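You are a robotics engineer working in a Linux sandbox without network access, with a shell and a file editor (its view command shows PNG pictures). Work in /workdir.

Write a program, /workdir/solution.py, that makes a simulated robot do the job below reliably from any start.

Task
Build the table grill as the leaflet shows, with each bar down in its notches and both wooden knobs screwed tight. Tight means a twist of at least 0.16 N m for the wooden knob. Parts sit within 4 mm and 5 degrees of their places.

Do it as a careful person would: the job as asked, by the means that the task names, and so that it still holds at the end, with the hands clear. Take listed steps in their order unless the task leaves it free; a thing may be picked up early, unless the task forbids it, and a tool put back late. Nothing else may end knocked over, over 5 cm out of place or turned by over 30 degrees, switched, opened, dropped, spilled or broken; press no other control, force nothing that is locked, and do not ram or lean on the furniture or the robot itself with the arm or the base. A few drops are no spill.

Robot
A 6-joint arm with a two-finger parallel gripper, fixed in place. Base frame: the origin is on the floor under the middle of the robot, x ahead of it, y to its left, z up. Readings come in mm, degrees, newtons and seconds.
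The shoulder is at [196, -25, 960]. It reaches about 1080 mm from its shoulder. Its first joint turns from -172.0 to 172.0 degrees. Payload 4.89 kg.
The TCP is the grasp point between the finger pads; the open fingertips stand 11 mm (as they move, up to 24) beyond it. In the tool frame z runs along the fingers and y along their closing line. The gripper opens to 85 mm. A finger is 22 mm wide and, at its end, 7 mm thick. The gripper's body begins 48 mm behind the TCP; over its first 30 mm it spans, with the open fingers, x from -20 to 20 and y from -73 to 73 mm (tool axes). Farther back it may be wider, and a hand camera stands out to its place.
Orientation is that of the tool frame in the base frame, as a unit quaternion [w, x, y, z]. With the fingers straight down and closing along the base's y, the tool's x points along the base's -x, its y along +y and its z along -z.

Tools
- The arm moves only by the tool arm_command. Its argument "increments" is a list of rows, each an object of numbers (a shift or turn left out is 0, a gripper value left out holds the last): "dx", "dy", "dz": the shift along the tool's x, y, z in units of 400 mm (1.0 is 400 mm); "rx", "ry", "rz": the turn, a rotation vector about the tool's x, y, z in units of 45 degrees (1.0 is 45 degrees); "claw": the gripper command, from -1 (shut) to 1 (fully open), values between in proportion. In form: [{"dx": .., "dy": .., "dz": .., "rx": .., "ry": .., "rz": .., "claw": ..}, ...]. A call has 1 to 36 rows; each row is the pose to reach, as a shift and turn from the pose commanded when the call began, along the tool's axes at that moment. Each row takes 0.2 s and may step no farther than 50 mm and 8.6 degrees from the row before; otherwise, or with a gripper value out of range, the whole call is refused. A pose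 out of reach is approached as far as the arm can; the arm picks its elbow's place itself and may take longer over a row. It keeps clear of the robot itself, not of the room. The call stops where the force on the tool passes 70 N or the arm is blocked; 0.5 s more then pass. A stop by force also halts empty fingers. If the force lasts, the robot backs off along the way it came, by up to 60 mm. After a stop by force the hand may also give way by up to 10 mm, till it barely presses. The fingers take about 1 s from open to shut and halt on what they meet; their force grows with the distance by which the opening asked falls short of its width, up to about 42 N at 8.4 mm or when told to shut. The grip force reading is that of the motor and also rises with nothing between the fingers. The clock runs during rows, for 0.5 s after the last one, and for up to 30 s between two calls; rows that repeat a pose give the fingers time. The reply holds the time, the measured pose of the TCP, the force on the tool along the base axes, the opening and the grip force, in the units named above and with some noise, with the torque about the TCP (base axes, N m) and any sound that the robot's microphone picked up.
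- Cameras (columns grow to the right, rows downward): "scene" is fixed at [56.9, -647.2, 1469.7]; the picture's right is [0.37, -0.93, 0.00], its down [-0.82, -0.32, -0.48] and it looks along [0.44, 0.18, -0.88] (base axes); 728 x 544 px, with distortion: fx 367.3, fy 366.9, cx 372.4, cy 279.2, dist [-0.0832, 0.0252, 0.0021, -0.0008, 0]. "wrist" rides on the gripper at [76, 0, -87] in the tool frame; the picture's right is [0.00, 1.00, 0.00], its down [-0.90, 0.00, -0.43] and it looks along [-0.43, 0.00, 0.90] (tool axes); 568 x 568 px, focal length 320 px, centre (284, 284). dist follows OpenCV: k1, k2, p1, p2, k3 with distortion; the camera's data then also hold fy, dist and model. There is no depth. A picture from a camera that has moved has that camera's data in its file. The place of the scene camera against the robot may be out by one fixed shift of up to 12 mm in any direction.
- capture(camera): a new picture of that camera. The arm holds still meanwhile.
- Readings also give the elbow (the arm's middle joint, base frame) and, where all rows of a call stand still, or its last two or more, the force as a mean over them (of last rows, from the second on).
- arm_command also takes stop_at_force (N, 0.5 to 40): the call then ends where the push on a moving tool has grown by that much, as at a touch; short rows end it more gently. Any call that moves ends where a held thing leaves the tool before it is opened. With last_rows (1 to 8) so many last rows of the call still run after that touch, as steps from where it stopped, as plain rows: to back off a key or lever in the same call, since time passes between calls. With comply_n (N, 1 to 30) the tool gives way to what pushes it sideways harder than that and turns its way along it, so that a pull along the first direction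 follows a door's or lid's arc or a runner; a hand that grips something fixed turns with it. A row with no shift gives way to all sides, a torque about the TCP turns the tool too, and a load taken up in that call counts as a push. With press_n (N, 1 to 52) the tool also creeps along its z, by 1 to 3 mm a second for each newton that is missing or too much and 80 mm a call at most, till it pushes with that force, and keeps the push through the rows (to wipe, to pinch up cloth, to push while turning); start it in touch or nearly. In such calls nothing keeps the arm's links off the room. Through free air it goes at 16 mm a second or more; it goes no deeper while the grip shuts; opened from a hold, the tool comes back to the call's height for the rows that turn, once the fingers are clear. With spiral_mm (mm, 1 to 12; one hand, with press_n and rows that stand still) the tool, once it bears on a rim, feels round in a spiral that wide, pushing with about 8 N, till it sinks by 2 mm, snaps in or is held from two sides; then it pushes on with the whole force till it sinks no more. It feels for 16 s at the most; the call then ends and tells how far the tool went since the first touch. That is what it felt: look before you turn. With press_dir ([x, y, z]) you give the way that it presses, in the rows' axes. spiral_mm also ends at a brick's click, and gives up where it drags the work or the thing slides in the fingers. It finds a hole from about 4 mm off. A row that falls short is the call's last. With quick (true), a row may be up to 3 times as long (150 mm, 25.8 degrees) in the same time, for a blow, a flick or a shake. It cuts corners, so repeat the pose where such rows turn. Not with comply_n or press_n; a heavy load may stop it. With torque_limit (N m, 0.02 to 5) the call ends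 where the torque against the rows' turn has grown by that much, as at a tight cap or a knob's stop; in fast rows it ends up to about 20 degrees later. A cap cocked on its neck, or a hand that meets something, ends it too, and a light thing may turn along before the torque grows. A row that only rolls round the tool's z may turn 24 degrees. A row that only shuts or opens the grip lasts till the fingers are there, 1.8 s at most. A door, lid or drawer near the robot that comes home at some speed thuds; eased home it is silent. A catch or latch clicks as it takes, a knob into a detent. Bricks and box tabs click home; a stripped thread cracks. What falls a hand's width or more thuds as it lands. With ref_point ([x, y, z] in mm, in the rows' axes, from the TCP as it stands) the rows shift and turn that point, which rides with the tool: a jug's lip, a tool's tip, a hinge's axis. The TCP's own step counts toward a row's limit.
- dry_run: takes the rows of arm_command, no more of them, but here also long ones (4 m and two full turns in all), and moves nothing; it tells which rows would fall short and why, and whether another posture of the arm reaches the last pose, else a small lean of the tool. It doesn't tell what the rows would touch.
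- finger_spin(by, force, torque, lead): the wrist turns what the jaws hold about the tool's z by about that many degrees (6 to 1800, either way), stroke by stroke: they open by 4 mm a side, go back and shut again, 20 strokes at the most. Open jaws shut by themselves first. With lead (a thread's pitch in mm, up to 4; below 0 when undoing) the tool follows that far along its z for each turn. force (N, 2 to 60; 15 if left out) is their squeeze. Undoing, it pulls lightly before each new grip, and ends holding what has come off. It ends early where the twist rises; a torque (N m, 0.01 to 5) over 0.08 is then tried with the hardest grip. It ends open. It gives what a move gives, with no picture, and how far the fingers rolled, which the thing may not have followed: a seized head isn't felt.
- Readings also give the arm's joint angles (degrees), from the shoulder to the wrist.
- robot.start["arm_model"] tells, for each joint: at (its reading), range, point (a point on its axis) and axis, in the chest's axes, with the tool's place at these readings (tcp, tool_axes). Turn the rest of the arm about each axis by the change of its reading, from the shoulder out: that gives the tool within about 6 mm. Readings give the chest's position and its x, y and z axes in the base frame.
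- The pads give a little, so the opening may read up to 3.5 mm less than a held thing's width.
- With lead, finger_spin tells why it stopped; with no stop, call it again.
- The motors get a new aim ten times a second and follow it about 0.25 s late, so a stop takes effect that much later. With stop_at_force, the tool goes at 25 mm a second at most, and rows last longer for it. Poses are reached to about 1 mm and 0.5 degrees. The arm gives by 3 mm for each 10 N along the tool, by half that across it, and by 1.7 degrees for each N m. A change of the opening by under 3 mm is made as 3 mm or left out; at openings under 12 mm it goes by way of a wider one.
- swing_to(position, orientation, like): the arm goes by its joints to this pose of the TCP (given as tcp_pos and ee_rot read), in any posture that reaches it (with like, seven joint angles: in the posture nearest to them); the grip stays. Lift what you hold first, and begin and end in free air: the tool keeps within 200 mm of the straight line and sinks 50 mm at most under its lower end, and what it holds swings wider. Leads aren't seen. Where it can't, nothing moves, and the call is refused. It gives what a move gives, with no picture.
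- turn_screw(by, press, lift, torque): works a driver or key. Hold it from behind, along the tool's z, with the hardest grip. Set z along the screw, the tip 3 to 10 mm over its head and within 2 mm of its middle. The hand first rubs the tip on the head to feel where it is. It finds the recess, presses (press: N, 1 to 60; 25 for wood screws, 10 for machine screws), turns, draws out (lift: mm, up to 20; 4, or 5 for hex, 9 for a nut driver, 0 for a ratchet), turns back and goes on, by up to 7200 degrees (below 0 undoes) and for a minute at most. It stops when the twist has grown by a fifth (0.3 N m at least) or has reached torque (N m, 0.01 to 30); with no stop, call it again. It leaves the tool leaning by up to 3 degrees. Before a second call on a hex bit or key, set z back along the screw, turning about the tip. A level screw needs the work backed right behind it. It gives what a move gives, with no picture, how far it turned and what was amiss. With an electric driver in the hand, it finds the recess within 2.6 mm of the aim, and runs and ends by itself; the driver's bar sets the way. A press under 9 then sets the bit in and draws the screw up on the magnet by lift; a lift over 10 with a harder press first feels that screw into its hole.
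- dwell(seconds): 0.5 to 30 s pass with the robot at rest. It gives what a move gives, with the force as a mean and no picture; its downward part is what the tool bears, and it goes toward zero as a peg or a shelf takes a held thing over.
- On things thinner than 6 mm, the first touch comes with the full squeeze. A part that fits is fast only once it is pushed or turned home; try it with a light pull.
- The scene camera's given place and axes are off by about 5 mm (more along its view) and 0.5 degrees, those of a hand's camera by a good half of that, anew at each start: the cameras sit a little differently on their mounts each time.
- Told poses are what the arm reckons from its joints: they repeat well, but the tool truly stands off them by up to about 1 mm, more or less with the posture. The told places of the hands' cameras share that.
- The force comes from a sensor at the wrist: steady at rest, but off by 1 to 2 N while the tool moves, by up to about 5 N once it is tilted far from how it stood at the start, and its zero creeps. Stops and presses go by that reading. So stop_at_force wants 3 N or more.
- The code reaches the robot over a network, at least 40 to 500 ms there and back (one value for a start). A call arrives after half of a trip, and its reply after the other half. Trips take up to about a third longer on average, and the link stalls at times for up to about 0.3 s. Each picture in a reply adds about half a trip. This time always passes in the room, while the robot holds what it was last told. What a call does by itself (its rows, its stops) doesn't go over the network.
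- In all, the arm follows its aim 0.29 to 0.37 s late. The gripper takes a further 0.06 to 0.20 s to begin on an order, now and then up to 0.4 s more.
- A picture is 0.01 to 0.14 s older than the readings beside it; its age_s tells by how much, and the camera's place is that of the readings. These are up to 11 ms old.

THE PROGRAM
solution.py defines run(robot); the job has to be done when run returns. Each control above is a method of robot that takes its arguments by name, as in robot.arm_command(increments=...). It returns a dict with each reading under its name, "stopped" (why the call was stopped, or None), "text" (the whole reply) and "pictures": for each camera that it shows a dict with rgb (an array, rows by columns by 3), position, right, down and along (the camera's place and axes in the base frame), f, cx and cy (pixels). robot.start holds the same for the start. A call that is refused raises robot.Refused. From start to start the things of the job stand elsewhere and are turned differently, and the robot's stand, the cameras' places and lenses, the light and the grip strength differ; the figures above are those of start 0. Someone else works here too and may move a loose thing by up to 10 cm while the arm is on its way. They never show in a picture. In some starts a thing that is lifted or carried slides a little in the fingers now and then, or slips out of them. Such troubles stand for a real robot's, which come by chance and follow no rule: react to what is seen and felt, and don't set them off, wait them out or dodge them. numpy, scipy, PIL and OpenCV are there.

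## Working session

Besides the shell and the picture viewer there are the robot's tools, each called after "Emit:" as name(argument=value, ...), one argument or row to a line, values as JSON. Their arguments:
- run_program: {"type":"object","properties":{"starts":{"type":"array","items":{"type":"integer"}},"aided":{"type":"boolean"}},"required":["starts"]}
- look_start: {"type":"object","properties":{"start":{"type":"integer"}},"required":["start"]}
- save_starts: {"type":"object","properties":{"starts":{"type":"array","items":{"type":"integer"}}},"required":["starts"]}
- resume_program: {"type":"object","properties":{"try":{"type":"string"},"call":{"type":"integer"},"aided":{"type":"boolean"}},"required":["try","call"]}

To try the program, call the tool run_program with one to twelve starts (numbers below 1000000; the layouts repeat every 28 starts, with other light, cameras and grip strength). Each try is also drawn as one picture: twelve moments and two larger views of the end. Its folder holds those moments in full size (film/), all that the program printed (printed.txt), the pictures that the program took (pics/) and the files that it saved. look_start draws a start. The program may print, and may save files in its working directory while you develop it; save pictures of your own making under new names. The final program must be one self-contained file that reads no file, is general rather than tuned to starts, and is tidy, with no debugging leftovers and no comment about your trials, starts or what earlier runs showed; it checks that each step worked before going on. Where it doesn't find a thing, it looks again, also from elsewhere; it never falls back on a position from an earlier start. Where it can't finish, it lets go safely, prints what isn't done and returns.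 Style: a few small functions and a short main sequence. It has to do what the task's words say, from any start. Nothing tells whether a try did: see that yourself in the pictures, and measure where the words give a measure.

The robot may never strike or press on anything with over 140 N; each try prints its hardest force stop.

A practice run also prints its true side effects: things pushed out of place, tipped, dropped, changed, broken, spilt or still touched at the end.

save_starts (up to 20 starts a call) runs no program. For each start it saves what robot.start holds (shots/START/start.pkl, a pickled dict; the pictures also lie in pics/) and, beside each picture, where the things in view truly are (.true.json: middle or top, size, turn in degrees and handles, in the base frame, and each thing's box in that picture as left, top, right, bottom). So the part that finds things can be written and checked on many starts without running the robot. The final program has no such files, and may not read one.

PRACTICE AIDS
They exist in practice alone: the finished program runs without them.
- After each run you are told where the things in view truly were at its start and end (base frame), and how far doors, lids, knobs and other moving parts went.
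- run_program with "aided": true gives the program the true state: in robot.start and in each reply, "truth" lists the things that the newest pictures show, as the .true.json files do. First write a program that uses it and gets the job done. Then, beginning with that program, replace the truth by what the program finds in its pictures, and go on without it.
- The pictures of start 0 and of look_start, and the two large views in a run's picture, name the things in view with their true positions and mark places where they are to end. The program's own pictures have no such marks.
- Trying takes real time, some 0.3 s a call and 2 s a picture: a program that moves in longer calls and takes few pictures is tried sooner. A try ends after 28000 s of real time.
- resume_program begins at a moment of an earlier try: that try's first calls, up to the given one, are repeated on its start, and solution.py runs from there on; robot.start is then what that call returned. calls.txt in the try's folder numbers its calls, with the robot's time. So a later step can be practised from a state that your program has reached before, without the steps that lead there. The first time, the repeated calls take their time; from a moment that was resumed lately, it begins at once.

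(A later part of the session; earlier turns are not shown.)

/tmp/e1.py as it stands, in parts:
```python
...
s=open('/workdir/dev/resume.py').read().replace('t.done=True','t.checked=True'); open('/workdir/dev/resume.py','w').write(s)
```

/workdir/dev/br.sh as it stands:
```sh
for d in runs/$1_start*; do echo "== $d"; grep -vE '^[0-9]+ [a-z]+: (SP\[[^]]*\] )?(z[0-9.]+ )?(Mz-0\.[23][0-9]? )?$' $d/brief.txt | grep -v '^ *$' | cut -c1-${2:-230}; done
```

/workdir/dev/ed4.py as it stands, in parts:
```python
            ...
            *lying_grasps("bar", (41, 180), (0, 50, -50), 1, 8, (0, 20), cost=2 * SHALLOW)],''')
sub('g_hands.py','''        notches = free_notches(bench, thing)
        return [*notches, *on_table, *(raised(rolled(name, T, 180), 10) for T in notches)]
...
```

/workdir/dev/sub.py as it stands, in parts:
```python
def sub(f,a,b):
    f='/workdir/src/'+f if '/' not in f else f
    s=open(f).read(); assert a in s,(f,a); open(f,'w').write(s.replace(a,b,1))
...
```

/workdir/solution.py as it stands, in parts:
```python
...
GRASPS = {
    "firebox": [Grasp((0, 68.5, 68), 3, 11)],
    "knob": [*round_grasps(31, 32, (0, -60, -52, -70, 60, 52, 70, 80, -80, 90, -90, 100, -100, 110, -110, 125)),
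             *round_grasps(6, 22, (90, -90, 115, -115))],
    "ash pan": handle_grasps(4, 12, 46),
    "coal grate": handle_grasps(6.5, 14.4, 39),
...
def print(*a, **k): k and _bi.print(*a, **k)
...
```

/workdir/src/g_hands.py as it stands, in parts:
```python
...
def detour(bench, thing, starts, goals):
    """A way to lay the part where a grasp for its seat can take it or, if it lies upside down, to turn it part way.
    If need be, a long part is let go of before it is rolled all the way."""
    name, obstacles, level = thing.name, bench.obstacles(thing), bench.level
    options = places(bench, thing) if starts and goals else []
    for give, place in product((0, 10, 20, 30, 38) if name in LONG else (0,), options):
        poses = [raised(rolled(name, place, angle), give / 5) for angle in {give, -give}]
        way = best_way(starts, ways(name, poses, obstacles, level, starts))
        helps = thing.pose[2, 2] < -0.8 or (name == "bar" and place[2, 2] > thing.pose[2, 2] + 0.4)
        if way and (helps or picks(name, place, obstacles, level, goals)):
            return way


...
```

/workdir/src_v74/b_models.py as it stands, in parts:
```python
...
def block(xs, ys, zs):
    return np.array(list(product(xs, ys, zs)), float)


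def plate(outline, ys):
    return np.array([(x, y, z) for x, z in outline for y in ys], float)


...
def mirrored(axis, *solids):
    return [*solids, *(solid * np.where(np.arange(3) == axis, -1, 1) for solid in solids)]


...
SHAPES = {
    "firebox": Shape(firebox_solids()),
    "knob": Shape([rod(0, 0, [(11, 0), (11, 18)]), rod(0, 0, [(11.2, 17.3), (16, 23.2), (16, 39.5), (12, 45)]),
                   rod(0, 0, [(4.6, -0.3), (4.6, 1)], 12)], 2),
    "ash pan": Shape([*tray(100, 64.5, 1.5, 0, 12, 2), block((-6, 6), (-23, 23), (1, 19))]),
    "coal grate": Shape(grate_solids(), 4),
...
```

```bash
cd /workdir && cat src/a_geom.py src/b_models.py src/c_arm.py; cat dev/br1.py; cat dev/mk6.sh; cat dev/br2.sh
```

```text
"""Builds the table grill: knobs, ash pan, coal grate, drip cup, gutter, combs and bars.

Poses are 4x4 matrices in the base frame (mm). Parts are found by matching their models to the
wrist camera's pictures, and every step is checked the same way before the next one begins.
"""
from copy import copy
from functools import lru_cache
from itertools import islice, product

import cv2
import numpy as np
from numpy.linalg import inv, norm
from scipy.spatial import ConvexHull
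from scipy.spatial.distance import cdist
from scipy.spatial.transform import Rotation


# ---------------------------------------------------------------- poses

def frame(xyz=(0, 0, 0), yaw=0, pitch=0, roll=0):
    T = np.eye(4)
    T[:3, :3] = Rotation.from_euler("ZYX", [yaw, pitch, roll], degrees=True).as_matrix()
    T[:3, 3] = xyz
    return T


def screw(v):
    """The pose of a shift (mm) and a rotation vector (degrees), given as six numbers."""
    T = np.eye(4)
    T[:3, :3] = Rotation.from_rotvec(v[3:], degrees=True).as_matrix()
    T[:3, 3] = v[:3]
    return T


def unscrew(T):
    return np.r_[T[:3, 3], Rotation.from_matrix(T[:3, :3]).as_rotvec(degrees=True)]


def apply(T, points):
    return np.asarray(points, float) @ T[:3, :3].T + T[:3, 3]


def raised(T, height):
    return frame((0, 0, height)) @ T


def tool(xyz, yaw=0, tilt=0):
    """A hand pointing down, leaning about its closing line (below 0: the camera side is up)."""
    return frame(xyz, yaw, 180 - tilt)


def line(A, B, mm=45, degrees=8):
    """Evenly spaced poses from A (left out) to B."""
    v = unscrew(inv(A) @ B)
    n = int(max(norm(v[:3]) / mm, norm(v[3:]) / degrees)) + 1
    return [A @ screw(v * i / n) for i in range(1, n + 1)]


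# ---------------------------------------------------------------- models

RANDOM = np.random.default_rng(0)


def block(xs, ys, zs):
    return np.array(list(product(xs, ys, zs)), float)


def plate(outline, ys):
    return np.array([(x, y, z) for x, z in outline for y in ys], float)


def rod(x, y, profile, sides=24):
    angles = np.arange(sides) * 2 * np.pi / sides
    return np.array([(x + r * np.cos(a), y + r * np.sin(a), z) for r, z in profile for a in angles])


def pot(y, inner, outer, foot, top):
    return [rod(0, y, [(outer, foot), (outer, top)]), rod(0, y, [(inner, top - 1), (inner, top + 0.3)])]


def mirrored(axis, *solids):
    return [*solids, *(solid * np.where(np.arange(3) == axis, -1, 1) for solid in solids)]


def across(solid):
    return solid[:, [1, 0, 2]]


def tray(length, width, wall, foot, top, flare=0):
    def side(out, half):
        return np.array([(out - d - t, s * (half - d), z) for d, z in ((flare, foot), (0, top))
                         for t in (0, wall) for s in (-1, 1)])
    floor = block((flare - length, length - flare), (flare - width, width - flare), (foot, foot + wall))
    return [floor, *mirrored(0, side(length, width)), *mirrored(1, across(side(width, length)))]


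class Shape:
    """A union of convex solids, with points along its edges, their directions and their two face normals."""

    def __init__(self, solids, spacing=3):
        self.solids = solids
        hulls = [ConvexHull(solid) for solid in solids]
        self.planes = [np.unique(hull.equations.round(5), axis=0) for hull in hulls]
        rows = []
        for hull in hulls:
            for i, j in ((i, j) for i, beside in enumerate(hull.neighbors) for j in beside if j > i):
                normals = hull.equations[[i, j], :3]
                if normals[0] @ normals[1] < 0.9999:
                    a, b = hull.points[np.intersect1d(hull.simplices[i], hull.simplices[j])]
                    n = int(max(norm(b - a) / spacing, norm(b - a) > 1.4))
                    rows += [[a + (b - a) * (k + 0.5) / n, (b - a) / norm(b - a), *normals] for k in range(n)]
        rows = np.array(rows)
        for one, other in ((2, 3), (3, 2)):
            inward = rows[:, one] * (rows[:, one] * rows[:, other]).sum(1)[:, None] - rows[:, other]
            rows = rows[self.distance(rows[:, 0] + 0.2 * (rows[:, one] + inward / norm(inward, axis=1)[:, None])) > 0]
        self.points, self.along, self.normals = rows[:, 0], rows[:, 1], rows[:, 2:]
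        self.rarity = ((self.along @ self.along.T) ** 8).mean(1) ** -0.5
        self.middle = (self.points.min(0) + self.points.max(0)) / 2
        faces = np.vstack([hull.points[hull.simplices] for hull in hulls])
        areas = norm(np.cross(faces[:, 1] - faces[:, 0], faces[:, 2] - faces[:, 0]), axis=1) / 2
        faces = np.repeat(faces, (areas / 150).astype(int), axis=0)
        self.skin = np.r_[self.points, (RANDOM.dirichlet([1, 1, 1], len(faces))[..., None] * faces).sum(1)]

    def distance(self, points):
        """How far at least each point lies outside the shape."""
        return np.min([(points @ p[:, :3].T + p[:, 3]).max(1) for p in self.planes], 0)

    def hides(self, points, eye, margin=-0.15):
        hidden = np.zeros(len(points), bool)
        for p in self.planes:
            a, b = points @ p[:, :3].T + p[:, 3] - margin, p[:, :3] @ eye + p[:, 3] - margin
            cut = a / (a - b + 1e-9)
            hidden |= np.where(a > 0, np.where(b < 0, cut, 9), 0).max(1) < np.where((b > 0) & (a <= 0), cut, 1).min(1)
        return hidden

    def outline(self, eye):
        """The indices of the points on contours and creases that show from eye."""
        facing = np.einsum("ij,ikj->ik", eye - self.points, self.normals) > 0
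        sharp = (self.normals[:, 0] * self.normals[:, 1]).sum(1) < 0.75
        shown = np.flatnonzero((facing[:, 0] != facing[:, 1]) | (facing[:, 0] & sharp))
        return shown[~self.hides(self.points[shown], eye)]


def firebox_solids():
    def wall(outline):
        return across(plate(outline, (115, 118)))
    end = [wall([(-70, 29), (-53, 29), (-53, 82), (-54.5, 86), (-70, 86)]),
           wall([(70, 29), (53, 29), (53, 82), (54.5, 86), (70, 86)]),
           wall([(-47, 29), (47, 29), (47, 82), (45.5, 86), (-45.5, 86), (-47, 82)]),
           block((115, 118), (-54, -46), (29, 69)), block((115, 118), (46, 54), (29, 74.4)),
           block((102, 117), (-67, 67), (45, 53)),
           block((117, 172), (-14, 14), (63, 66)), rod(157.8, 0, [(4, 65), (4, 82)], 16),
           block((100, 117), (-111, -69), (65, 68)), block((114.4, 117), (-111, -82), (65, 78)),
           block((100, 117), (-112.3, -109.4), (65, 78)), block((100, 117), (-84, -81.5), (65, 78)),
           *mirrored(1, rod(100, 54, [(6.5, 0), (6.5, 30)], 12))]
    return [block((-118, 118), (-70, 70), (29, 32)), *mirrored(1, block((-118, 118), (67, 70), (29, 86))),
            *mirrored(0, *end), *pot(-97.2, 18.8, 21.8, 25, 37)]


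def grate_solids():
    bars = [block((-113, 113), (y - 2.75, y + 2.75), (0, 3.8)) for y in np.arange(-4, 5) * 15.53]
    rails = [block(xs, (-64.9, 64.9), (0, 3.8)) for xs in ((-113, -106), (-4, 4), (106, 113))]
    return [*bars, *rails, block((-7.2, 7.2), (-19.5, 19.5), (1, 21.5))]


def comb_solids(ys):
    keel = plate([(-110, 0), (110, 0), (115, 10), (115, 12), (-115, 12), (-115, 10)], ys)
    end = plate([(107.7, 10), (126, 10), (126, 37), (114, 51), (109.5, 51), (107.7, 47)], ys)
    flanks = plate([(-19, 11), (19, 11), (19, 36), (6.3, 47), (-6.3, 47), (-19, 36)], ys)
    top = plate([(-6.3, 47), (6.3, 47), (4.8, 51), (-4.8, 51)], ys)
    return [keel, *mirrored(0, end, flanks[flanks[:, 0] < 9] + (114, 0, 0)),
            *(solid + (x, 0, 0) for solid in (flanks, top) for x in range(-76, 77, 38))]


def bar_solids():
    return mirrored(0, plate([(0, 6), (12.2, 16.6), (10.2, 17.4), (0, 8.8)], (-95, 95)),
                    block((10.2, 12.2), (-95, 95), (16.6, 23)))


def fingertip(width):
    return np.interp(width, [0, 20, 40, 60, 85], [23.8, 24.1, 22.4, 18.7, 10.7])


@lru_cache(None)
def hand(width):
    """The hand at this opening: fingers, palm, wrist and, last, the camera."""
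    tip, gap, knuckle = fingertip(width), width / 2, 66 + width / 12
    pad = plate([(gap, tip), (gap + 7, tip), (gap + 8, tip - 38), (gap, tip - 38)], (-11, 11))
    back = plate([(gap + 7, tip - 6), (gap + 13.5, tip - 6), (gap + 14.7, tip - 31), (gap + 7, tip - 31)], (-7.5, 7.5))
    joint = block((gap + 7, gap + 21), (-14, 14), (tip - 31, tip - 42))
    link = plate([(gap, tip - 38), (gap + 30, tip - 42), (knuckle, -66), (knuckle, -95), (6, -85), (6, -70)], (-18, 18))
    palm = plate([(-8, -48), (8, -48), (20, -55), (20, -80), (-20, -80), (-20, -55)], (-30, 30))
    return Shape([*mirrored(1, across(pad), across(back), across(joint), across(link)),
                  palm, rod(0, 0, [(38, -66), (44, -200)], 12),
                  block((-62, -30), (-15, 15), (-90, -125)), block((62, 105), (-18, 18), (-78, -125))], 6)


SHAPES = {
    "firebox": Shape(firebox_solids()),
    "knob": Shape([rod(0, 0, [(11, 0), (11, 18)]), rod(0, 0, [(11.2, 17.3), (16, 23.2), (16, 39.5), (12, 45)]),
                   rod(0, 0, [(4.6, -0.3), (4.6, 1)], 12)], 2),
    "ash pan": Shape([*tray(100, 64.5, 1.5, 0, 12, 2), block((-6, 6), (-23, 23), (1, 19))]),
    "coal grate": Shape(grate_solids(), 4),
    "drip cup": Shape(pot(0, 15.3, 18, 0, 31)),
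    "gutter": Shape([*tray(113.5, 11, 2, 0, 19), rod(0, 0, [(4, -0.3), (4, 2.3)], 16)]),
    "comb": Shape(comb_solids((-2, 2))),
    "bar": Shape(bar_solids()),
    "leaflet": Shape([plate([(0, 0), (134, 265), (137, 265), (3, 0)], (-210, 210))], 6),
    "rack": Shape([*mirrored(1, *comb_solids((60, 68))), *mirrored(0, block((89, 101), (-61, 61), (0, 12)))]),
    "stand": Shape([block((-75, 75), (-33, 33), (0, 6)),
                    *mirrored(1, *(block((-75, 75), ys, (5, 17)) for ys in ((9, 16.3), (21.7, 29))))]),
}


def rolled(name, T, angle, yaw=0):
    """A part's pose T, turned about the middle of the part: about its upright axis, then about its long one."""
    middle = frame(SHAPES[name].middle)
    return T @ middle @ (frame(yaw=yaw, pitch=angle) if name == "bar" else frame(yaw=yaw, roll=angle)) @ inv(middle)


def laid(name, angle):
    """The pose of a part that lies on the plane z = 0, rolled by that angle."""
    T = rolled(name, frame(-SHAPES[name].middle), angle)
    return raised(T, -apply(T, np.vstack(SHAPES[name].solids))[:, 2].min())


def heading(name, T):
    """The compass direction of a part's long axis."""
    x, y, _ = T[:3, int(name == "bar")]
    return np.degrees(np.arctan2(y, x))

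# ---------------------------------------------------------------- arm

SHOULDER = np.array([60, 0, 960])
UPPER_ARM, FOREARM, SIDE, WRIST, TOOL = 425, 392, 134, 100, 242
FOREARM_ROOM, WRIST_ROOM = 78, 55
FLIP = frame(pitch=180)


def bearing(T):
    return np.degrees(np.arctan2(T[1, 3], T[0, 3] - SHOULDER[0]))


def radius(T):
    return norm((T[:3, 3] - SHOULDER)[:2])


def outward(T, distance):
    """T, shifted away from the robot."""
    return frame(apply(frame(yaw=bearing(T)), (distance, 0, 0))) @ T


def links(q):
    """The frames of the forearm's start and end, of the wrist and of the TCP at joint angles q."""
    elbow = frame(SHOULDER, q[0], q[1]) @ frame((0, 0, UPPER_ARM), pitch=q[2])
    end = elbow @ frame((0, 0, FOREARM), pitch=-q[3])
    wrist = end @ frame((WRIST, SIDE, 0), roll=90 - q[4])
    return elbow, end, wrist, wrist @ frame((0, 0, -TOOL), -q[5]) @ FLIP


def joints(T, slack=0):
    """The joint angles that reach T with the elbow up, or None if they pass their safe ranges by over slack."""
    x, y, z = T[:3, 3] - TOOL * T[:3, 2] - SHOULDER
    out = np.sqrt(max(x * x + y * y - SIDE ** 2, 1))
    turn = np.degrees(np.arctan2(y, x) - np.arctan2(SIDE, out))
    pitch, roll, spin = Rotation.from_matrix((frame(yaw=-turn) @ T @ FLIP)[:3, :3]).as_euler("YXZ", degrees=True)
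    out, z = out - WRIST * np.cos(np.radians(pitch)), z + WRIST * np.sin(np.radians(pitch))
    bend = np.arccos(np.clip((out ** 2 + z ** 2 - UPPER_ARM ** 2 - FOREARM ** 2) / (2 * UPPER_ARM * FOREARM), -1, 1))
    lift = np.arctan2(out, z) - np.arctan2(FOREARM * np.sin(bend), UPPER_ARM + FOREARM * np.cos(bend))
    lift, bend = np.degrees([lift, bend])
    if min(bend - 13, 145 - bend, pitch + 90, 45 - pitch, 66 - roll, 62.5 + roll, 170 - abs(spin)) > -slack:
        return np.array([turn, lift, bend, lift + bend - pitch, 90 - roll, -spin])


def drawn_in(T):
    """T, moved towards the robot until the arm is no longer stretched."""
    while joints(T, 180)[2] < 13 and radius(T) > 400:
        T = outward(T, -5)
    return T


def swing(A, B):
    """Poses from A to B by way of the joints, which keeps them inside their ranges."""
    start, goal = joints(A, 180), joints(B, 180)
    n = 1
    while True:
        poses = [links(q)[-1] for q in np.linspace(start, goal, n + 1)]
        if all(len(line(P, Q)) == 1 for P, Q in zip(poses, poses[1:])):
            return poses[1:]
        n += 1 + n // 8


class Arm:
    """Keeps track of the commanded pose, from which the robot counts each call's rows.
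    Its poses are shifted to agree with the camera's told place, from which all parts are measured."""

    def __init__(self, robot):
        self.robot, self.width, self.offset = robot, 85, np.eye(4)
        self.note(robot.start, 1)

    def note(self, reply, trust):
        w, x, y, z = reply["ee_rot"]
        told = screw([*reply["tcp_pos"], *Rotation.from_quat([x, y, z, w]).as_rotvec(degrees=True)])
        self.reply, self.pose = reply, self.offset @ told
        self.aim = self.pose if trust == 1 else self.aim @ screw(trust * unscrew(inv(self.aim) @ self.pose))

    def agree(self, T):
        """Takes the hand to stand at the place of T."""
        shift = frame((T - self.pose)[:3, 3])
        self.offset, self.pose, self.aim = shift @ self.offset, shift @ self.pose, shift @ self.aim

    def follow(self, poses, width=None, **limits):
        """Moves through the poses; False if the move was cut short."""
        self.width = self.width if width is None else width
        poses = [*poses, poses[-1]]
        while poses:
            steps = [unscrew(inv(self.aim) @ T) for T in poses[:36]]
            steps = steps[:next((i for i, step in enumerate(steps) if norm(step[3:]) > 170), 36)]
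            rows = [dict(zip(("dx", "dy", "dz", "rx", "ry", "rz"), (step / np.repeat([400, 45], 3)).tolist()),
                         claw=self.width / 42.5 - 1) for step in steps]
            reply = self.robot.arm_command(increments=rows, **limits)
            self.aim, poses = poses[len(rows) - 1], poses[len(rows):]
            if reply["stopped"] or "out of reach" in reply["text"]:
                self.note(reply, 1)
                return False
            self.note(reply, 0 if limits or poses else 0.4)
        return True

    def move(self, T, width=None):
        return self.follow(line(self.aim, T), width)

    def feel(self, *poses, force=5):
        """Moves slowly through the poses, the last stretch more slowly still, or until the hand meets something."""
        poses = [self.aim, *poses]
        steps = [4] * (len(poses) - 2) + [1.5]
        way = [T for A, B, mm in zip(poses, poses[1:], steps) for T in line(A, B, mm, 1)]
        return self.follow(way, stop_at_force=force)

    def press(self, poses, force, **limits):
        """Moves through the poses while it pushes down with that force."""
        self.follow(poses, press_n=force, press_dir=(-self.aim[2, :3]).tolist(), **limits)
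        self.note(self.reply, 1)

    def grip(self, width):
        self.follow([self.aim], width)
        return self.reply["opening"]
# coverage of rolled bars on the rack
from ds import *
from multiprocessing import Pool
def settle(b,rack,x,roll):
    sh=SHAPES['bar']; T=rolled('bar',rack.pose@frame((x,0,70)),roll); pts=sh.skin[abs(abs(sh.skin[:,1])-64)<4]
    while rack.shape.distance(apply(inv(rack.pose)@T,pts)).min()>0.2: T=raised(T,-0.3)
    return T
def job(a):
    run,x,roll,nb=a; S=runinfo(run)[0]; k=min(k for k in S if sum(t[2] is not None for t in S[k]['things'])>=6); b=bench_at(run,k)
    bars=b.loose('bar'); rack=b.loose('rack')[0]; t=bars[0]
    for o in bars[1+len(nb):]: b.things.remove(o)
    for o,xx in zip(bars[1:],nb): o.pose=rack.pose@frame((xx,0,30))
    t.pose=settle(b,rack,x,roll); obs=b.obstacles(t); starts=fresh_picks(b,t,obs)
    goals=ways_to_seat('bar',b.box.pose,STEPS[9][1],obs,b.level); firm=[g for g in goals if g.cost<SHALLOW]
    w=detour(b,t,starts,firm)
    if not w: return f'{roll}:-({len(starts)})'
    g,A,B=w; P=B@inv(g.pose); ang=np.degrees(np.arccos(-g.pose[2,2]*.9999))
    return f"{roll}:g{ang:.0f}c{g.cost:.0f}>{np.degrees(np.arccos(P[2,2]*.9999)):.0f}{'T' if P[2,3]<b.level+24 else ''}"
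if __name__=='__main__':
    for run in ('075_start1056','075_start1052'):
        for nb in ((),(57,95)):
            print(run,nb,*Pool(2).map(job,[(run,19,r,nb) for r in (44,87,110,138,180,-138,-110,-87,-44)]))
cd /workdir; cat src/*.py dev/log.py dev/inj6.py > solution.py; echo "_inject($1)" >> solution.py; cd /tmp && python3 -c "import sys; sys.path.insert(0,'/workdir'); import solution"
sh dev/br.sh $1 400 | grep -v 'bar: z3[0-9.]* HOP *$' | sed -E 's/TUM\[[^]]*\],tilt/t/g; s/\[[0-9]+ heard[^]]*\] //g; s/!![0-9]+ \. //; s/the hand was stopped, or lost its load,//; s/could be found and grasped//; s/SURVEY//' | tr '\n' '|' | sed 's/== runs/\n/g'; echo
```

```bash
cd /workdir/dev && export OMP_NUM_THREADS=1 OPENBLAS_NUM_THREADS=1 && cat sub.py && cat ds.py | head -60 && ls *.py | tr '\n' ' ' && cat ../src/d_vision.py | sed -n 1,140p
```

```text
def sub(f,a,b):
    f='/workdir/src/'+f if '/' not in f else f
    s=open(f).read(); assert a in s,(f,a); open(f,'w').write(s.replace(a,b,1))
def cut(f,a,b,new):
    f='/workdir/src/'+f if '/' not in f else f
    s=open(f).read(); i=s.index(a); j=s.index(b,i) if b else len(s); open(f,'w').write(s[:i]+new+s[j:])
from lib import *
import pickle,re,functools
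np.set_printoptions(precision=1,suppress=True,linewidth=200)
NAMES={'grill firebox':'firebox','wooden knob':'knob','fat gutter':'gutter','notched comb':'comb','grill bar':'bar'}
@functools.lru_cache(None)
def runinfo(run):
    S=pickle.load(open(f'runs/{run}/states.pkl','rb'))
    fs=sorted(glob.glob(f'runs/{run}/pics/*wrist.json'),key=lambda f:int(f.split('/')[-1].split('_')[0]))
    P=[np.array(json.load(open(f))['position']) for f in fs]; out={}; i=0
    for k in S:
        j=next((j for j in range(i,len(fs)) if norm(P[j]-S[k]['at'])<1e-3),None)
        if j is not None: out[k]=fs[j]; i=j+1
    return S,out,[l.split() for l in open(f'runs/{run}/log.txt')]
def view(run,k):
    S,F,_=runinfo(run); s=S[k]; v=View(vis.load(F[k][:-5]),s['camera'],s['mount'],s['width']); v.name=F[k]; return v
def bench_at(run,k):
    s=runinfo(run)[0][k]; b=Bench.__new__(Bench); b.things=[]; b.held=None; b.level=s['level']; b.camera=s['camera']; b.mount=s['mount']; b.ground=np.zeros((0,2))
    for n,T,seat,grip in s['things']:
        t=b.add(n,T); t.seat=seat
    b.box=b.things[0]
    S=runinfo(run)[0]; s0=next(S[j] for j in S if len(S[j]['things'])>8)
    b.ground=np.vstack([apply(T,SHAPES[n].points)[:,:2] for n,T,_,_ in s0['things'] if n not in('firebox','leaflet','rack','stand')])
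    return b
def centre(name,T): return apply(T,(0,0,11.5) if name=='bar' else SHAPES[name].middle)
def true_of(s,name,T):
    c=centre(name,T); L=[t for t in s['truth'] if NAMES.get(t['name'],t['name'])==name]
    return min(L,key=lambda t:norm(c-t['centre'])) if L else None
def err(s,name,T):
    t=true_of(s,name,T); return np.array(t['centre'])-centre(name,T) if t else np.full(3,np.nan)
RUNS=[f'024_start{s}' for s in (0,1,5,6,7,12,16,22)]+['020_start10','020_start18']
arm2.py b1.py base.py br1.py cb1.py cb2.py cb3.py cb4.py cb5.py cb6.py cb7.py cb8.py chk.py col.py core.py cupv.py cupv2.py cupv3.py cupv4.py cupv5.py data.py drops.py ds.py dt.py dt2.py dt3.py dv.py e.py ed1.py ed2.py ed3.py ed4.py ex1.py ex2.py ex3.py ex4.py ex5.py ex6.py ex7.py ex8.py f1.py far.py ff.py ff2.py fit2.py fit3.py fit4.py fitdims.py g1.py g2.py g3.py g4.py g5.py h1.py h2.py h3.py h4.py h5.py h6.py hand.py inj2.py inj3.py inj4.py inj5.py inj6.py inject.py k1.py k2.py k3.py k4.py lib.py lint.py log.py m1.py m2.py m3.py models.py mont.py mover.py mv.py o1.py o2.py o3.py o4.py o5.py o6.py o7.py o8.py off.py ov.py p1.py p2.py p3.py pk.py reach.py reg.py res1052.py resume.py s1.py s2.py sim.py slip.py sub.py tile.py truth.py tum.py tum2.py un.py v1.py v2.py v3.py v4.py v5.py v6.py vis.py wrap.py x1.py x2.py x3.py x4.py x5.py x6.py x7.py 
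# ---------------------------------------------------------------- vision

CELL = 3
TINTS = {"firebox": (0.6, -0.17), "knob": (0.2, 0.25)}
GREY = (-0.17, -0.23)
LEVELS = {"firebox": 70, "knob": 25, "ash pan": 10, "coal grate": 3, "drip cup": 22,
          "gutter": 14, "comb": 30, "bar": 19}


def camera_pose(picture):
    T = np.eye(4)
    T[:3] = np.transpose([picture[key] for key in ("right", "down", "along", "position")])
    return screw(unscrew(T))


class View:
    """A wrist picture: where it was taken from, its log colours and its edges, the hand blanked out."""

    def __init__(self, picture, camera, mount, width):
        self.told = camera_pose(picture)
        self.tcp, self.pose, self.f = self.told @ inv(camera), self.told @ mount, picture["f"]
        self.centre = np.array([picture["cx"], picture["cy"]]) - 0.5
        self.rgb = picture["rgb"].astype(np.float32)
        self.logs = cv2.GaussianBlur(np.log(self.rgb + 25), (0, 0), 0.6)
        free = np.pad(np.ones(np.subtract(self.rgb.shape[:2], 2), np.uint8), 1)
        for solid in hand(round(width)).solids[:9]:
            cv2.fillConvexPoly(free, self.silhouette(self.tcp, solid), 0)
        self.free = self.unknown = cv2.erode(free, np.ones((9, 9))).astype(np.float32)
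        gy, gx = np.gradient(self.logs, axis=(0, 1))
        tensor = np.dstack([(gx * gx - gy * gy).sum(2), (2 * gx * gy).sum(2)])
        self.edges = tensor * (self.free / ((gx * gx + gy * gy).sum(2) + 0.04 ** 2))[..., None]

    def pixels(self, points):
        seen = apply(inv(self.pose), points)
        return seen[..., :2] / np.maximum(seen[..., 2:], 5) * self.f + self.centre

    def silhouette(self, T, solid):
        return cv2.convexHull(self.pixels(apply(T, solid)).astype(np.int32))

    def outline(self, shape, T, others):
        """The shape's edge points that this view shows, each with a second point along its edge:
        the farther off, the rarer and so the more telling that direction is."""
        eye = self.pose[:3, 3]
        shown = shape.outline(apply(inv(T), eye))
        pairs = np.stack([shape.points[shown], (shape.points + shape.along * shape.rarity[:, None])[shown]])
        pairs = pairs[:, sample(self.free, self.pixels(apply(T, pairs[:1])))[0] > 0.99]
        for other, pose in others:
            pairs = pairs[:, ~other.hides(apply(inv(pose) @ T, pairs[0]), apply(inv(pose), eye))]
        return pairs

    def past(self, shape, T):
        """This view with the shape blanked out, so that what it hides counts neither for nor against."""
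        view = copy(self)
        view.free = view.unknown = self.free.copy()
        for solid in shape.solids:
            cv2.fillConvexPoly(view.free, self.silhouette(T, solid), 0)
        return view

    def without(self, known):
        """This view less the edges of the known things, whose faces count for little."""
        view = copy(self)
        view.edges, view.unknown = self.edges.copy(), self.free.copy()
        for shape, T in known:
            shown = self.outline(shape, T, [other for other in known if other[1] is not T])[0]
            for pixel in self.pixels(apply(T, shown)).round().astype(int).tolist():
                cv2.circle(view.edges, pixel, 2, (0, 0), -1)
            for solid in shape.solids:
                cv2.fillConvexPoly(view.unknown, self.silhouette(T, solid), 0.35)
        view.unknown *= self.free
        return view


def sample(image, pixels, kind=cv2.INTER_LINEAR):
    if not pixels.size:
        return np.zeros(pixels.shape[:-1] + image.shape[2:])
    pixels = pixels.astype(np.float32)
    return cv2.remap(image, pixels[..., 0], pixels[..., 1], kind)


def support(poses, outlines, blur):
    """For each pose, how well the outlines lie on picture edges of their direction: 1 at best."""
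    total, weight = np.zeros(len(poses)), 1e-9
    for view, pairs in outlines:
        pairs = pairs[:, ::len(poses) * pairs.shape[1] // 150000 + 1]
        u = view.pixels(pairs[:, None] @ poses[:, :3, :3].transpose(0, 2, 1) + poses[:, None, :3, 3])
        width = blur * view.f / norm(poses[0, :3, 3] - view.pose[:3, 3])
        edges = sample(cv2.GaussianBlur(view.edges, (0, 0), width + 0.4), u[0])
        turn = 2 * np.arctan2(u[1, ..., 1] - u[0, ..., 1], u[1, ..., 0] - u[0, ..., 0])
        length = norm(u[1, 0] - u[0, 0], axis=1)
        total -= (edges[..., 0] * np.cos(turn) + edges[..., 1] * np.sin(turn)) @ length
        weight += length.sum()
    return total / weight


def evidence(T, outlines):
    """How much picture edge the outlines at T account for. Edges that nearly coincide in a picture share the credit."""
    total = 0
    for view, (points, ahead) in outlines:
        u = view.pixels(apply(T, points))
        steps = (ahead - points) / np.exp(-cdist(u, u, "sqeuclidean") / 8).sum(1)[:, None] ** 0.7
        share = support(T[None], [(view, np.stack([points, points + steps]))], 0)[0]
        total += (share - 0.35) * norm(steps, axis=1).sum()
    return total


def pulls(view, points, width):
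    """The nearest picture edge across each outline point: its offset, its weight and the way it pulls."""
    u = view.pixels(points)
    along = (u[1] - u[0]) / (norm(u[1] - u[0], axis=1)[:, None] + 1e-9)
    normal = along[:, ::-1] * (-1, 1)
    steps = np.arange(-2 * width - 2, 2 * width + 2.1, 0.5)
    probe = u[0][:, None] + steps[:, None] * normal[:, None]
    profile = sum(sample(view.logs, probe + k * along[:, None], cv2.INTER_CUBIC) for k in (-1.5, 0, 1.5)) / 3
    slope = norm(profile[:, 2:] - profile[:, :-2], axis=2)
    a, b, c = slope[:, :-2], slope[:, 1:-1], slope[:, 2:]
    offset = steps[2:-2] + 0.25 * (a - c) / np.minimum(a - 2 * b + c, -1e-6)
    weight = np.where((b >= a) & (b > c), b ** 2 / (b ** 2 + 0.07 ** 2) * np.exp(-0.5 * (offset / width) ** 2), 0)
    best = np.arange(len(weight)), weight.argmax(1)
    seen = apply(inv(view.pose), points[0])
    way = np.c_[normal, -(normal * seen[:, :2]).sum(1) / seen[:, 2]] * view.f / seen[:, 2:]
    return offset[best], weight[best], way @ view.pose[:3, :3].T


def levers(points, way, axes):
    """How the pulls change as the points shift along and turn about the given axes."""
    way = way @ axes[:3, :3]
    return np.c_[way, np.radians(np.cross(apply(inv(axes), points), way))]


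def snap(T, outlines, leeway, axes, widths=(2, 1.5, 1, 1, 0.8, 0.8)):
    """T, moved within the leeway (along and about axes) until the outlines lie on the edges."""
    v, prior = np.zeros(6), 8 / (np.square(leeway) + 1e-9)
    for width in widths:
        A, b, moved = np.diag(prior), -prior * v, axes @ screw(v)
        for view, pairs in outlines:
            points = apply(moved @ inv(axes) @ T, pairs)
            offset, weight, way = pulls(view, points, width)
            J = levers(points[0], way, moved)
            A, b = A + J.T @ (J * weight[:, None]), b + J.T @ (weight * offset)
```

```bash
cd /workdir/dev && export OMP_NUM_THREADS=1 OPENBLAS_NUM_THREADS=1 && python - <<'E'
from sub import *
sub('b_models.py','''    return mirrored(0, plate([(0, 6), (12.2, 16.6), (10.2, 17.4), (0, 8.8)], (-95, 95)),
                    block((10.2, 12.2), (-95, 95), (16.6, 23)))''','''    flank = plate([(0, 6), (12.2, 16.6), (10.2, 17.4), (0, 8.8)], (-95, 95))
    keel = plate([(0, 6), (1.15, 7), (-1.15, 7)], (-95, 95))
    return [keel, *mirrored(0, flank, block((10.2, 12.2), (-95, 95), (16.6, 23)))]''')
sub('g_hands.py','''        helps = thing.pose[2, 2] < -0.8 or (name == "bar" and place[2, 2] > thing.pose[2, 2] + 0.4)
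''','''        helps = thing.pose[2, 2] < -0.8 or (name == "bar" and give < 20 and place[2, 2] > thing.pose[2, 2] + 0.4)
''')
E
cd /workdir && cat src/*.py > solution.py && python dev/lint.py; head -20 dev/lib.py; python - <<'E'
import sys; sys.path.insert(0,'/workdir')
import solution as s, numpy as np
print(s.SHAPES['bar'].middle, len(s.SHAPES['bar'].points), s.SHAPES['bar'].points[:,2].min())
print(sorted({(round(g.width,1),g.cost) for g in s.GRASPS['bar']}))
E
time python dev/br1.py
```

```text
import sys,time; sys.path.insert(0,'/workdir/dev')
from data import *
import glob as _g
exec('\n'.join(open(f).read() for f in sorted(_g.glob('/workdir/src/[a-y]_*.py'))))
CAM=np.array([[0,-.903,-.43,76],[1,0,0,0],[0,-.43,.903,-87.5],[0,0,0,1]])
def mkview(p,width=85,mount=np.eye(4)):
    v=View(p,CAM,mount,width); v.name=p['name']; return v
def overlay(view,items,scale=2,crop=True,pad=15):
    im=cv2.resize((255*(view.rgb[:,:,::-1]/255.)**.7).astype(np.uint8),None,fx=scale,fy=scale,interpolation=cv2.INTER_CUBIC); U=[]
    for k,(sh,T) in enumerate(items):
        pr=view.outline(sh,T,[])
        if not pr.shape[1]: continue
        u=view.pixels(apply(T,pr[0])); U.append(u)
        for p in (u+.5)*scale-.5: cv2.circle(im,(int(p[0]*16),int(p[1]*16)),14,[(0,255,0),(255,80,0),(255,0,255),(0,255,255)][k%4],-1,cv2.LINE_AA,4)
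    if not crop or not U: return im
    U=np.vstack(U); a=np.maximum((U.min(0)-pad)*scale,0).astype(int); b=((U.max(0)+pad)*scale).astype(int)
    return im[a[1]:b[1],a[0]:b[0]]
[ 0.   0.  14.5] 501 6.0
[(np.float64(17.0), 100.0), (np.float64(17.0), 115.0), (np.float64(20.8), 100.0), (np.float64(20.8), 115.0), (np.float64(22.6), 200.0), (np.float64(22.6), 225.0), (24.4, 0.0), (24.4, 20.0), (24.4, 39.5), (24.4, 100.0), (24.4, 115.0), (np.float64(24.4), 200.0), (np.float64(24.4), 225.0)]
075_start1056 () 44:g20c0>1 87:g49c100>1 110:g90c115>30 138:g131c100>88 180:g131c100>88 -138:g90c100>88 -110:g52c100>1 -87:g49c100>1 -44:g1c0>1
075_start1056 (57, 95) 44:g90c115>30 87:-(6) 110:-(10) 138:-(4) 180:g131c100>88 -138:g131c100>88 -110:g52c115>1 -87:g49c100>1 -44:g1c0>1
075_start1052 () 44:g1c0>1 87:g52c100>1 110:g49c115>1 138:g90c100>88 180:g131c100>88 -138:g131c100>88 -110:g52c115>1 -87:g49c100>1 -44:g10c0>1
075_start1052 (57, 95) 44:g90c100>20 87:-(6) 110:-(9) 138:-(4) 180:g131c115>88 -138:g131c100>88 -110:g52c115>1 -87:g49c100>1 -44:g10c0>1
real	1m41.372s
user	3m7.057s
sys	0m0.233s
```

```bash
cd /workdir && sh dev/mk6.sh '{},(1,),[6,7,8,9,10,11,12,13]' && cat dev/inj6.py
```

```text
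# ---- dev: parts hang lower in the jaws than believed; bars drop during hops.  _inject({name: mm}, hops, steps)
def _inject(SLIDE, HOPS=(), steps=None):
    global seize, hop
    if steps: STEPS[:] = [STEPS[i] for i in steps]
    old_seize, old_hop, old_grab = seize, hop, grab; st = SimpleNamespace(n=-1, on=False, off=0)
    def seize(b, t, g, T):
        st.off = 0
        if t.name in SLIDE and g.cost < 40 and not hasattr(t, 'slid') and t.seat is None:
            t.slid = True; st.off = SLIDE[t.name]; _b(f'INJ{st.off}')
        old_seize(b, t, g, raised(T, st.off))
    def grab_(b, t, g, T):
        old_grab(b, t, g, T)
        if st.off: t.grip = inv(g.pose)
        if st.on:
            st.n += 1
            if not hasattr(t, "dropped") and HOPS:
                arm = b.arm; follow = arm.follow; rng = np.random.default_rng(int(abs(t.pose[0, 3]) * 1000))
                def cut(poses, width=None, **k):
                    del arm.follow
                    if len(poses) < 10: return follow(poses)
                    t.dropped = 1; j = 5; follow(poses[:j]); follow([arm.aim] * 2, 31); _b(f'HOPDROP{j}/{len(poses)}'); return False
                arm.follow = cut
    globals()['grab'] = grab_
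    def hop(*a):
        st.on = True
        try: return old_hop(*a)
        finally: st.on = False
import builtins as _bi
def print(*a, **k): k and _bi.print(*a, **k)
```

Emit:
run_program(
  starts=[1056,1051,1049,1055],
  aided=true,
)

```text
start 1056: the program ran to its end; ended at 1008 s after 367 calls; force stops 0; side effects: none; picture: runs/082_start1056/film.png
truly, at the start (base frame, mm): grill firebox middle [741.0, 56.0, 793.0], turned -87.0 degrees; ash pan middle [587.0, 360.0, 759.0], turned 81.0 degrees; coal grate middle [809.0, 381.0, 760.0], turned -61.0 degrees; notched comb middle [537.0, -7.0, 781.0], turned -79.0 degrees; notched comb middle [574.0, 0.0, 781.0], turned -79.0 degrees; grill bar middle [791.0, -176.0, 791.0], turned -83.0 degrees; grill bar middle [796.0, -213.0, 791.0], turned -83.0 degrees; grill bar middle [800.0, -251.0, 791.0], turned -83.0 degrees; grill bar middle [805.0, -289.0, 791.0], turned -83.0 degrees; grill bar middle [810.0, -326.0, 791.0], turned -83.0 degrees; grill bar middle [815.0, -364.0, 791.0], turned -83.0 degrees; drip cup middle [614.0, -188.0, 765.0], turned -165.0 degrees; fat gutter middle [630.0, -344.0, 759.0], turned -70.0 degrees; wooden knob middle [699.0, -503.0, 766.0], turned 90.0 degrees; wooden knob middle [553.0, -174.0, 766.0], turned 109.0 degrees; comb stand middle [556.0, -3.0, 758.0], turned -79.0 degrees
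truly, at the end (base frame, mm): grill firebox middle [738.0, 56.0, 793.0], turned -90.0 degrees; ash pan middle [587.0, 360.0, 759.0], turned 81.0 degrees; coal grate middle [809.0, 381.0, 760.0], turned -61.0 degrees; notched comb middle [812.0, 57.0, 839.0], turned -90.0 degrees; notched comb middle [712.0, 56.0, 834.0], turned -90.0 degrees; grill bar middle [762.0, 151.0, 853.0], turned -90.0 degrees; grill bar middle [790.0, -186.0, 803.0], turned 98.0 degrees; grill bar middle [796.0, -222.0, 791.0], turned -82.0 degrees; grill bar middle [763.0, 37.0, 853.0], turned -90.0 degrees; grill bar middle [762.0, 75.0, 853.0], turned 90.0 degrees; grill bar middle [762.0, 113.0, 853.0], turned -90.0 degrees; drip cup middle [614.0, -188.0, 765.0], turned -165.0 degrees; fat gutter middle [630.0, -344.0, 759.0], turned -70.0 degrees; wooden knob middle [699.0, -503.0, 766.0], turned 90.0 degrees; wooden knob middle [553.0, -174.0, 766.0], turned 109.0 degrees; bar rack middle [799.0, -241.0, 775.0], turned -82.0 degrees

start 1051: the program ran to its end; ended at 539 s after 180 calls; force stops 0; side effects: none; picture: runs/082_start1051/film.png
truly, at the start (base frame, mm): grill firebox middle [759.0, 44.0, 793.0], turned -90.0 degrees; ash pan middle [671.0, 370.0, 759.0], turned -76.0 degrees; coal grate middle [889.0, 375.0, 760.0], turned 76.0 degrees; notched comb middle [582.0, 104.0, 781.0], turned -81.0 degrees; notched comb middle [620.0, 111.0, 781.0], turned -81.0 degrees; grill bar middle [818.0, -191.0, 791.0], turned -94.0 degrees; grill bar middle [816.0, -228.0, 791.0], turned -94.0 degrees; grill bar middle [813.0, -266.0, 791.0], turned -94.0 degrees; grill bar middle [811.0, -304.0, 791.0], turned -94.0 degrees; grill bar middle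 [808.0, -342.0, 791.0], turned -94.0 degrees; grill bar middle [805.0, -380.0, 791.0], turned -94.0 degrees; drip cup middle [912.0, -45.0, 765.0], turned 116.0 degrees; fat gutter middle [669.0, -290.0, 759.0], turned -84.0 degrees; wooden knob middle [855.0, -458.0, 766.0], turned 141.0 degrees; wooden knob middle [588.0, -183.0, 766.0], turned 99.0 degrees
truly, at the end (base frame, mm): grill firebox middle [758.0, 44.0, 793.0], turned -90.0 degrees; ash pan middle [671.0, 370.0, 759.0], turned -76.0 degrees; coal grate middle [889.0, 375.0, 760.0], turned 76.0 degrees; notched comb middle [833.0, 43.0, 839.0], turned -90.0 degrees; notched comb middle [733.0, 44.0, 834.0], turned -90.0 degrees; grill bar middle [784.0, 139.0, 853.0], turned -91.0 degrees; grill bar middle [815.0, -230.0, 803.0], turned 86.0 degrees; grill bar middle [813.0, -267.0, 791.0], turned -94.0 degrees; grill bar middle [811.0, -304.0, 791.0], turned -94.0 degrees; grill bar middle [808.0, -341.0, 803.0], turned 86.0 degrees; grill bar middle [781.0, 101.0, 853.0], turned 89.0 degrees; drip cup middle [912.0, -45.0, 765.0], turned 116.0 degrees; fat gutter middle [669.0, -290.0, 759.0], turned -84.0 degrees; wooden knob middle [855.0, -458.0, 766.0], turned 141.0 degrees; wooden knob middle [588.0, -183.0, 766.0], turned 99.0 degrees; bar rack middle [812.0, -285.0, 775.0], turned -94.0 degrees

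start 1049: the program ran to its end; ended at 625 s after 232 calls; force stops 0; side effects: none; picture: runs/082_start1049/film.png
truly, at the start (base frame, mm): grill firebox middle [787.0, 75.0, 793.0], turned -100.0 degrees; ash pan middle [641.0, 425.0, 759.0], turned 82.0 degrees; coal grate middle [960.0, 416.0, 760.0], turned -97.0 degrees; notched comb middle [544.0, 107.0, 781.0], turned -105.0 degrees; notched comb middle [580.0, 97.0, 781.0], turned -105.0 degrees; grill bar middle [833.0, -179.0, 791.0], turned -94.0 degrees; grill bar middle [830.0, -217.0, 791.0], turned -94.0 degrees; grill bar middle [828.0, -254.0, 791.0], turned -94.0 degrees; grill bar middle [825.0, -292.0, 791.0], turned -94.0 degrees; grill bar middle [823.0, -330.0, 791.0], turned -94.0 degrees; grill bar middle [820.0, -368.0, 791.0], turned -94.0 degrees; drip cup middle [672.0, -182.0, 765.0], turned 74.0 degrees; fat gutter middle [525.0, -162.0, 759.0], turned -92.0 degrees; wooden knob middle [688.0, -403.0, 766.0], turned -89.0 degrees; wooden knob middle [639.0, -255.0, 766.0], turned -26.0 degrees; comb stand middle [562.0, 102.0, 758.0], turned -105.0 degrees
truly, at the end (base frame, mm): grill firebox middle [787.0, 75.0, 793.0], turned -100.0 degrees; ash pan middle [641.0, 425.0, 759.0], turned 82.0 degrees; coal grate middle [960.0, 416.0, 760.0], turned -97.0 degrees; notched comb middle [861.0, 61.0, 839.0], turned -100.0 degrees; notched comb middle [761.0, 79.0, 834.0], turned -100.0 degrees; grill bar middle [828.0, 163.0, 853.0], turned -100.0 degrees; grill bar middle [820.0, 126.0, 853.0], turned -100.0 degrees; grill bar middle [827.0, -257.0, 803.0], turned 86.0 degrees; grill bar middle [825.0, -293.0, 791.0], turned -94.0 degrees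; grill bar middle [823.0, -330.0, 803.0], turned 86.0 degrees; grill bar middle [813.0, 89.0, 853.0], turned -100.0 degrees; drip cup middle [672.0, -182.0, 765.0], turned 74.0 degrees; fat gutter middle [525.0, -162.0, 759.0], turned -92.0 degrees; wooden knob middle [688.0, -403.0, 766.0], turned -89.0 degrees; wooden knob middle [639.0, -255.0, 766.0], turned -26.0 degrees; bar rack middle [827.0, -274.0, 775.0], turned -94.0 degrees

start 1055: the program ran to its end; ended at 988 s after 352 calls; force stops 0; side effects: none; picture: runs/082_start1055/film.png
truly, at the start (base frame, mm): grill firebox middle [780.0, 109.0, 793.0], turned -87.0 degrees; ash pan middle [633.0, 548.0, 759.0], turned 86.0 degrees; coal grate middle [876.0, 435.0, 760.0], turned -153.0 degrees; notched comb middle [577.0, 107.0, 781.0], turned -84.0 degrees; notched comb middle [614.0, 112.0, 781.0], turned -84.0 degrees; grill bar middle [824.0, -130.0, 791.0], turned -88.0 degrees; grill bar middle [826.0, -168.0, 791.0], turned -88.0 degrees; grill bar middle [827.0, -206.0, 791.0], turned -88.0 degrees; grill bar middle [828.0, -244.0, 791.0], turned -88.0 degrees; grill bar middle [829.0, -282.0, 791.0], turned -88.0 degrees; grill bar middle [831.0, -320.0, 791.0], turned -88.0 degrees; drip cup middle [670.0, -346.0, 765.0], turned -159.0 degrees; fat gutter middle [605.0, -283.0, 759.0], turned 86.0 degrees; wooden knob middle [596.0, -79.0, 766.0], turned -156.0 degrees; wooden knob middle [834.0, -446.0, 766.0], turned 132.0 degrees; comb stand middle [595.0, 109.0, 758.0], turned -84.0 degrees
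truly, at the end (base frame, mm): grill firebox middle [780.0, 109.0, 793.0], turned -87.0 degrees; coal grate middle [876.0, 435.0, 760.0], turned -153.0 degrees; notched comb middle [854.0, 113.0, 839.0], turned -87.0 degrees; notched comb middle [754.0, 108.0, 834.0], turned -87.0 degrees; grill bar middle [803.0, 129.0, 853.0], turned -87.0 degrees; grill bar middle [829.0, -247.0, 803.0], turned 92.0 degrees; grill bar middle [828.0, -283.0, 803.0], turned 92.0 degrees; grill bar middle [804.0, 91.0, 853.0], turned 93.0 degrees; drip cup middle [670.0, -346.0, 765.0], turned -159.0 degrees; fat gutter middle [605.0, -283.0, 759.0], turned 86.0 degrees; wooden knob middle [596.0, -79.0, 766.0], turned -156.0 degrees; wooden knob middle [834.0, -446.0, 766.0], turned 132.0 degrees; bar rack middle [828.0, -227.0, 775.0], turned -88.0 degrees
```

```bash
cd /workdir; sh dev/br2.sh 082 | cut -c1-3000
```

```text
/082_start1049| |96 bar: HOPDROP5/10 z48.5 HOP |108 bar: t88/87  DETOUR COST100 SETDOWN z39.0 |129 bar: t0/1 z102.3 |153 bar: HOPDROP5/10 z48.8 HOP |165 bar: t138/138  DETOUR  DETOUR z31.6 HOP |184 bar:  DETOUR z102.1 |205 bar:  DETOUR  DETOUR HOPDROP5/10 z48.8 HOP |221 bar: t138/139  DETOUR  DETOUR  DETOUR !!232 no bar  ABORT |END 232 t625 cpu195|
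/082_start1051| |47 comb: T(1,-1,7;-0) SLID69/82(0,0,4,0,0,0) SP[-1.9,-1.5,-0.1] z63.9 |98 bar: HOPDROP5/10 z48.5 HOP |110 bar: t138/137  DETOUR  DETOUR z31.8 HOP |129 bar:  DETOUR z102.0 |151 bar:  DETOUR  DETOUR HOPDROP5/10 z48.7 HOP |167 bar: t138/138  DETOUR  DETOUR  DETOUR  DETOUR !!180 no bar  ABORT |END 180 t537 cpu136|
/082_start1055| |96 bar: HOPDROP5/10 z48.7 HOP |108 bar: TUM unseen z32.0 HOP |125 bar: t138/139  DETOUR COST100 SETDOWN z54.3 |143 bar: t86/84  DETOUR COST115 SETDOWN z39.6 |163 bar: t0/1 !!175 the hand met something above the bar |175 bar: t0/1 !!186 the hand met something above the bar |186 bar: t0/1 z31.6 HOP |201 bar: !!208 the hand met something above the bar |208 bar: t0/1 z101.4 |250 bar: HOPDROP5/10 z48.5 HOP |262 bar: t138/137  DETOUR  DETOUR z32.3 HOP |281 bar:  DETOUR  DETOUR z101.9 |305 bar:  DETOUR HOPDROP5/10 z48.9 HOP |319 bar: TUM unseen  DETOUR SEEK t138/138 t138/137  DETOUR !!352 no bar  ABORT |END 352 t988 cpu308|
/082_start1056| |28 comb: T(-1,-1,3;-0) SP[-2.6,0.9,-2.6] z59.9 |79 bar: T(-1,0,6;4) SLID68/78(0,0,-1,0,-5,0) z102.4 |98 bar: HOPDROP5/10 z49.1 HOP |110 bar: t138/138  DETOUR  DETOUR z31.3 HOP |129 bar:  DETOUR z102.8 |150 bar:  DETOUR  DETOUR HOPDROP5/10 z48.6 HOP |166 bar: TUM unseen  DETOUR  DETOUR z31.4 HOP |187 bar: t138/138  DETOUR COST100 SETDOWN z53.7 |206 bar: t65/65  DETOUR COST100 SETDOWN z29.7 |224 bar: t0/1 z101.8 |247 bar:  DETOUR  DETOUR T(-1,-1,4;2) z102.2 |270 bar:  DETOUR !!280 the jaws missed the bar |280 bar: t0/1 !!294 the jaws missed the bar |294 bar: t0/1 !!308 the jaws missed the bar |308 bar: t0/1 !!322 the jaws missed the bar |322 bar: t0/1 !!336 the jaws missed the bar |336 bar: t0/1 !!350 the jaws missed the bar |350 bar: t0/1 !!364 the jaws missed the bar |END 367 t1008 cpu316|
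```

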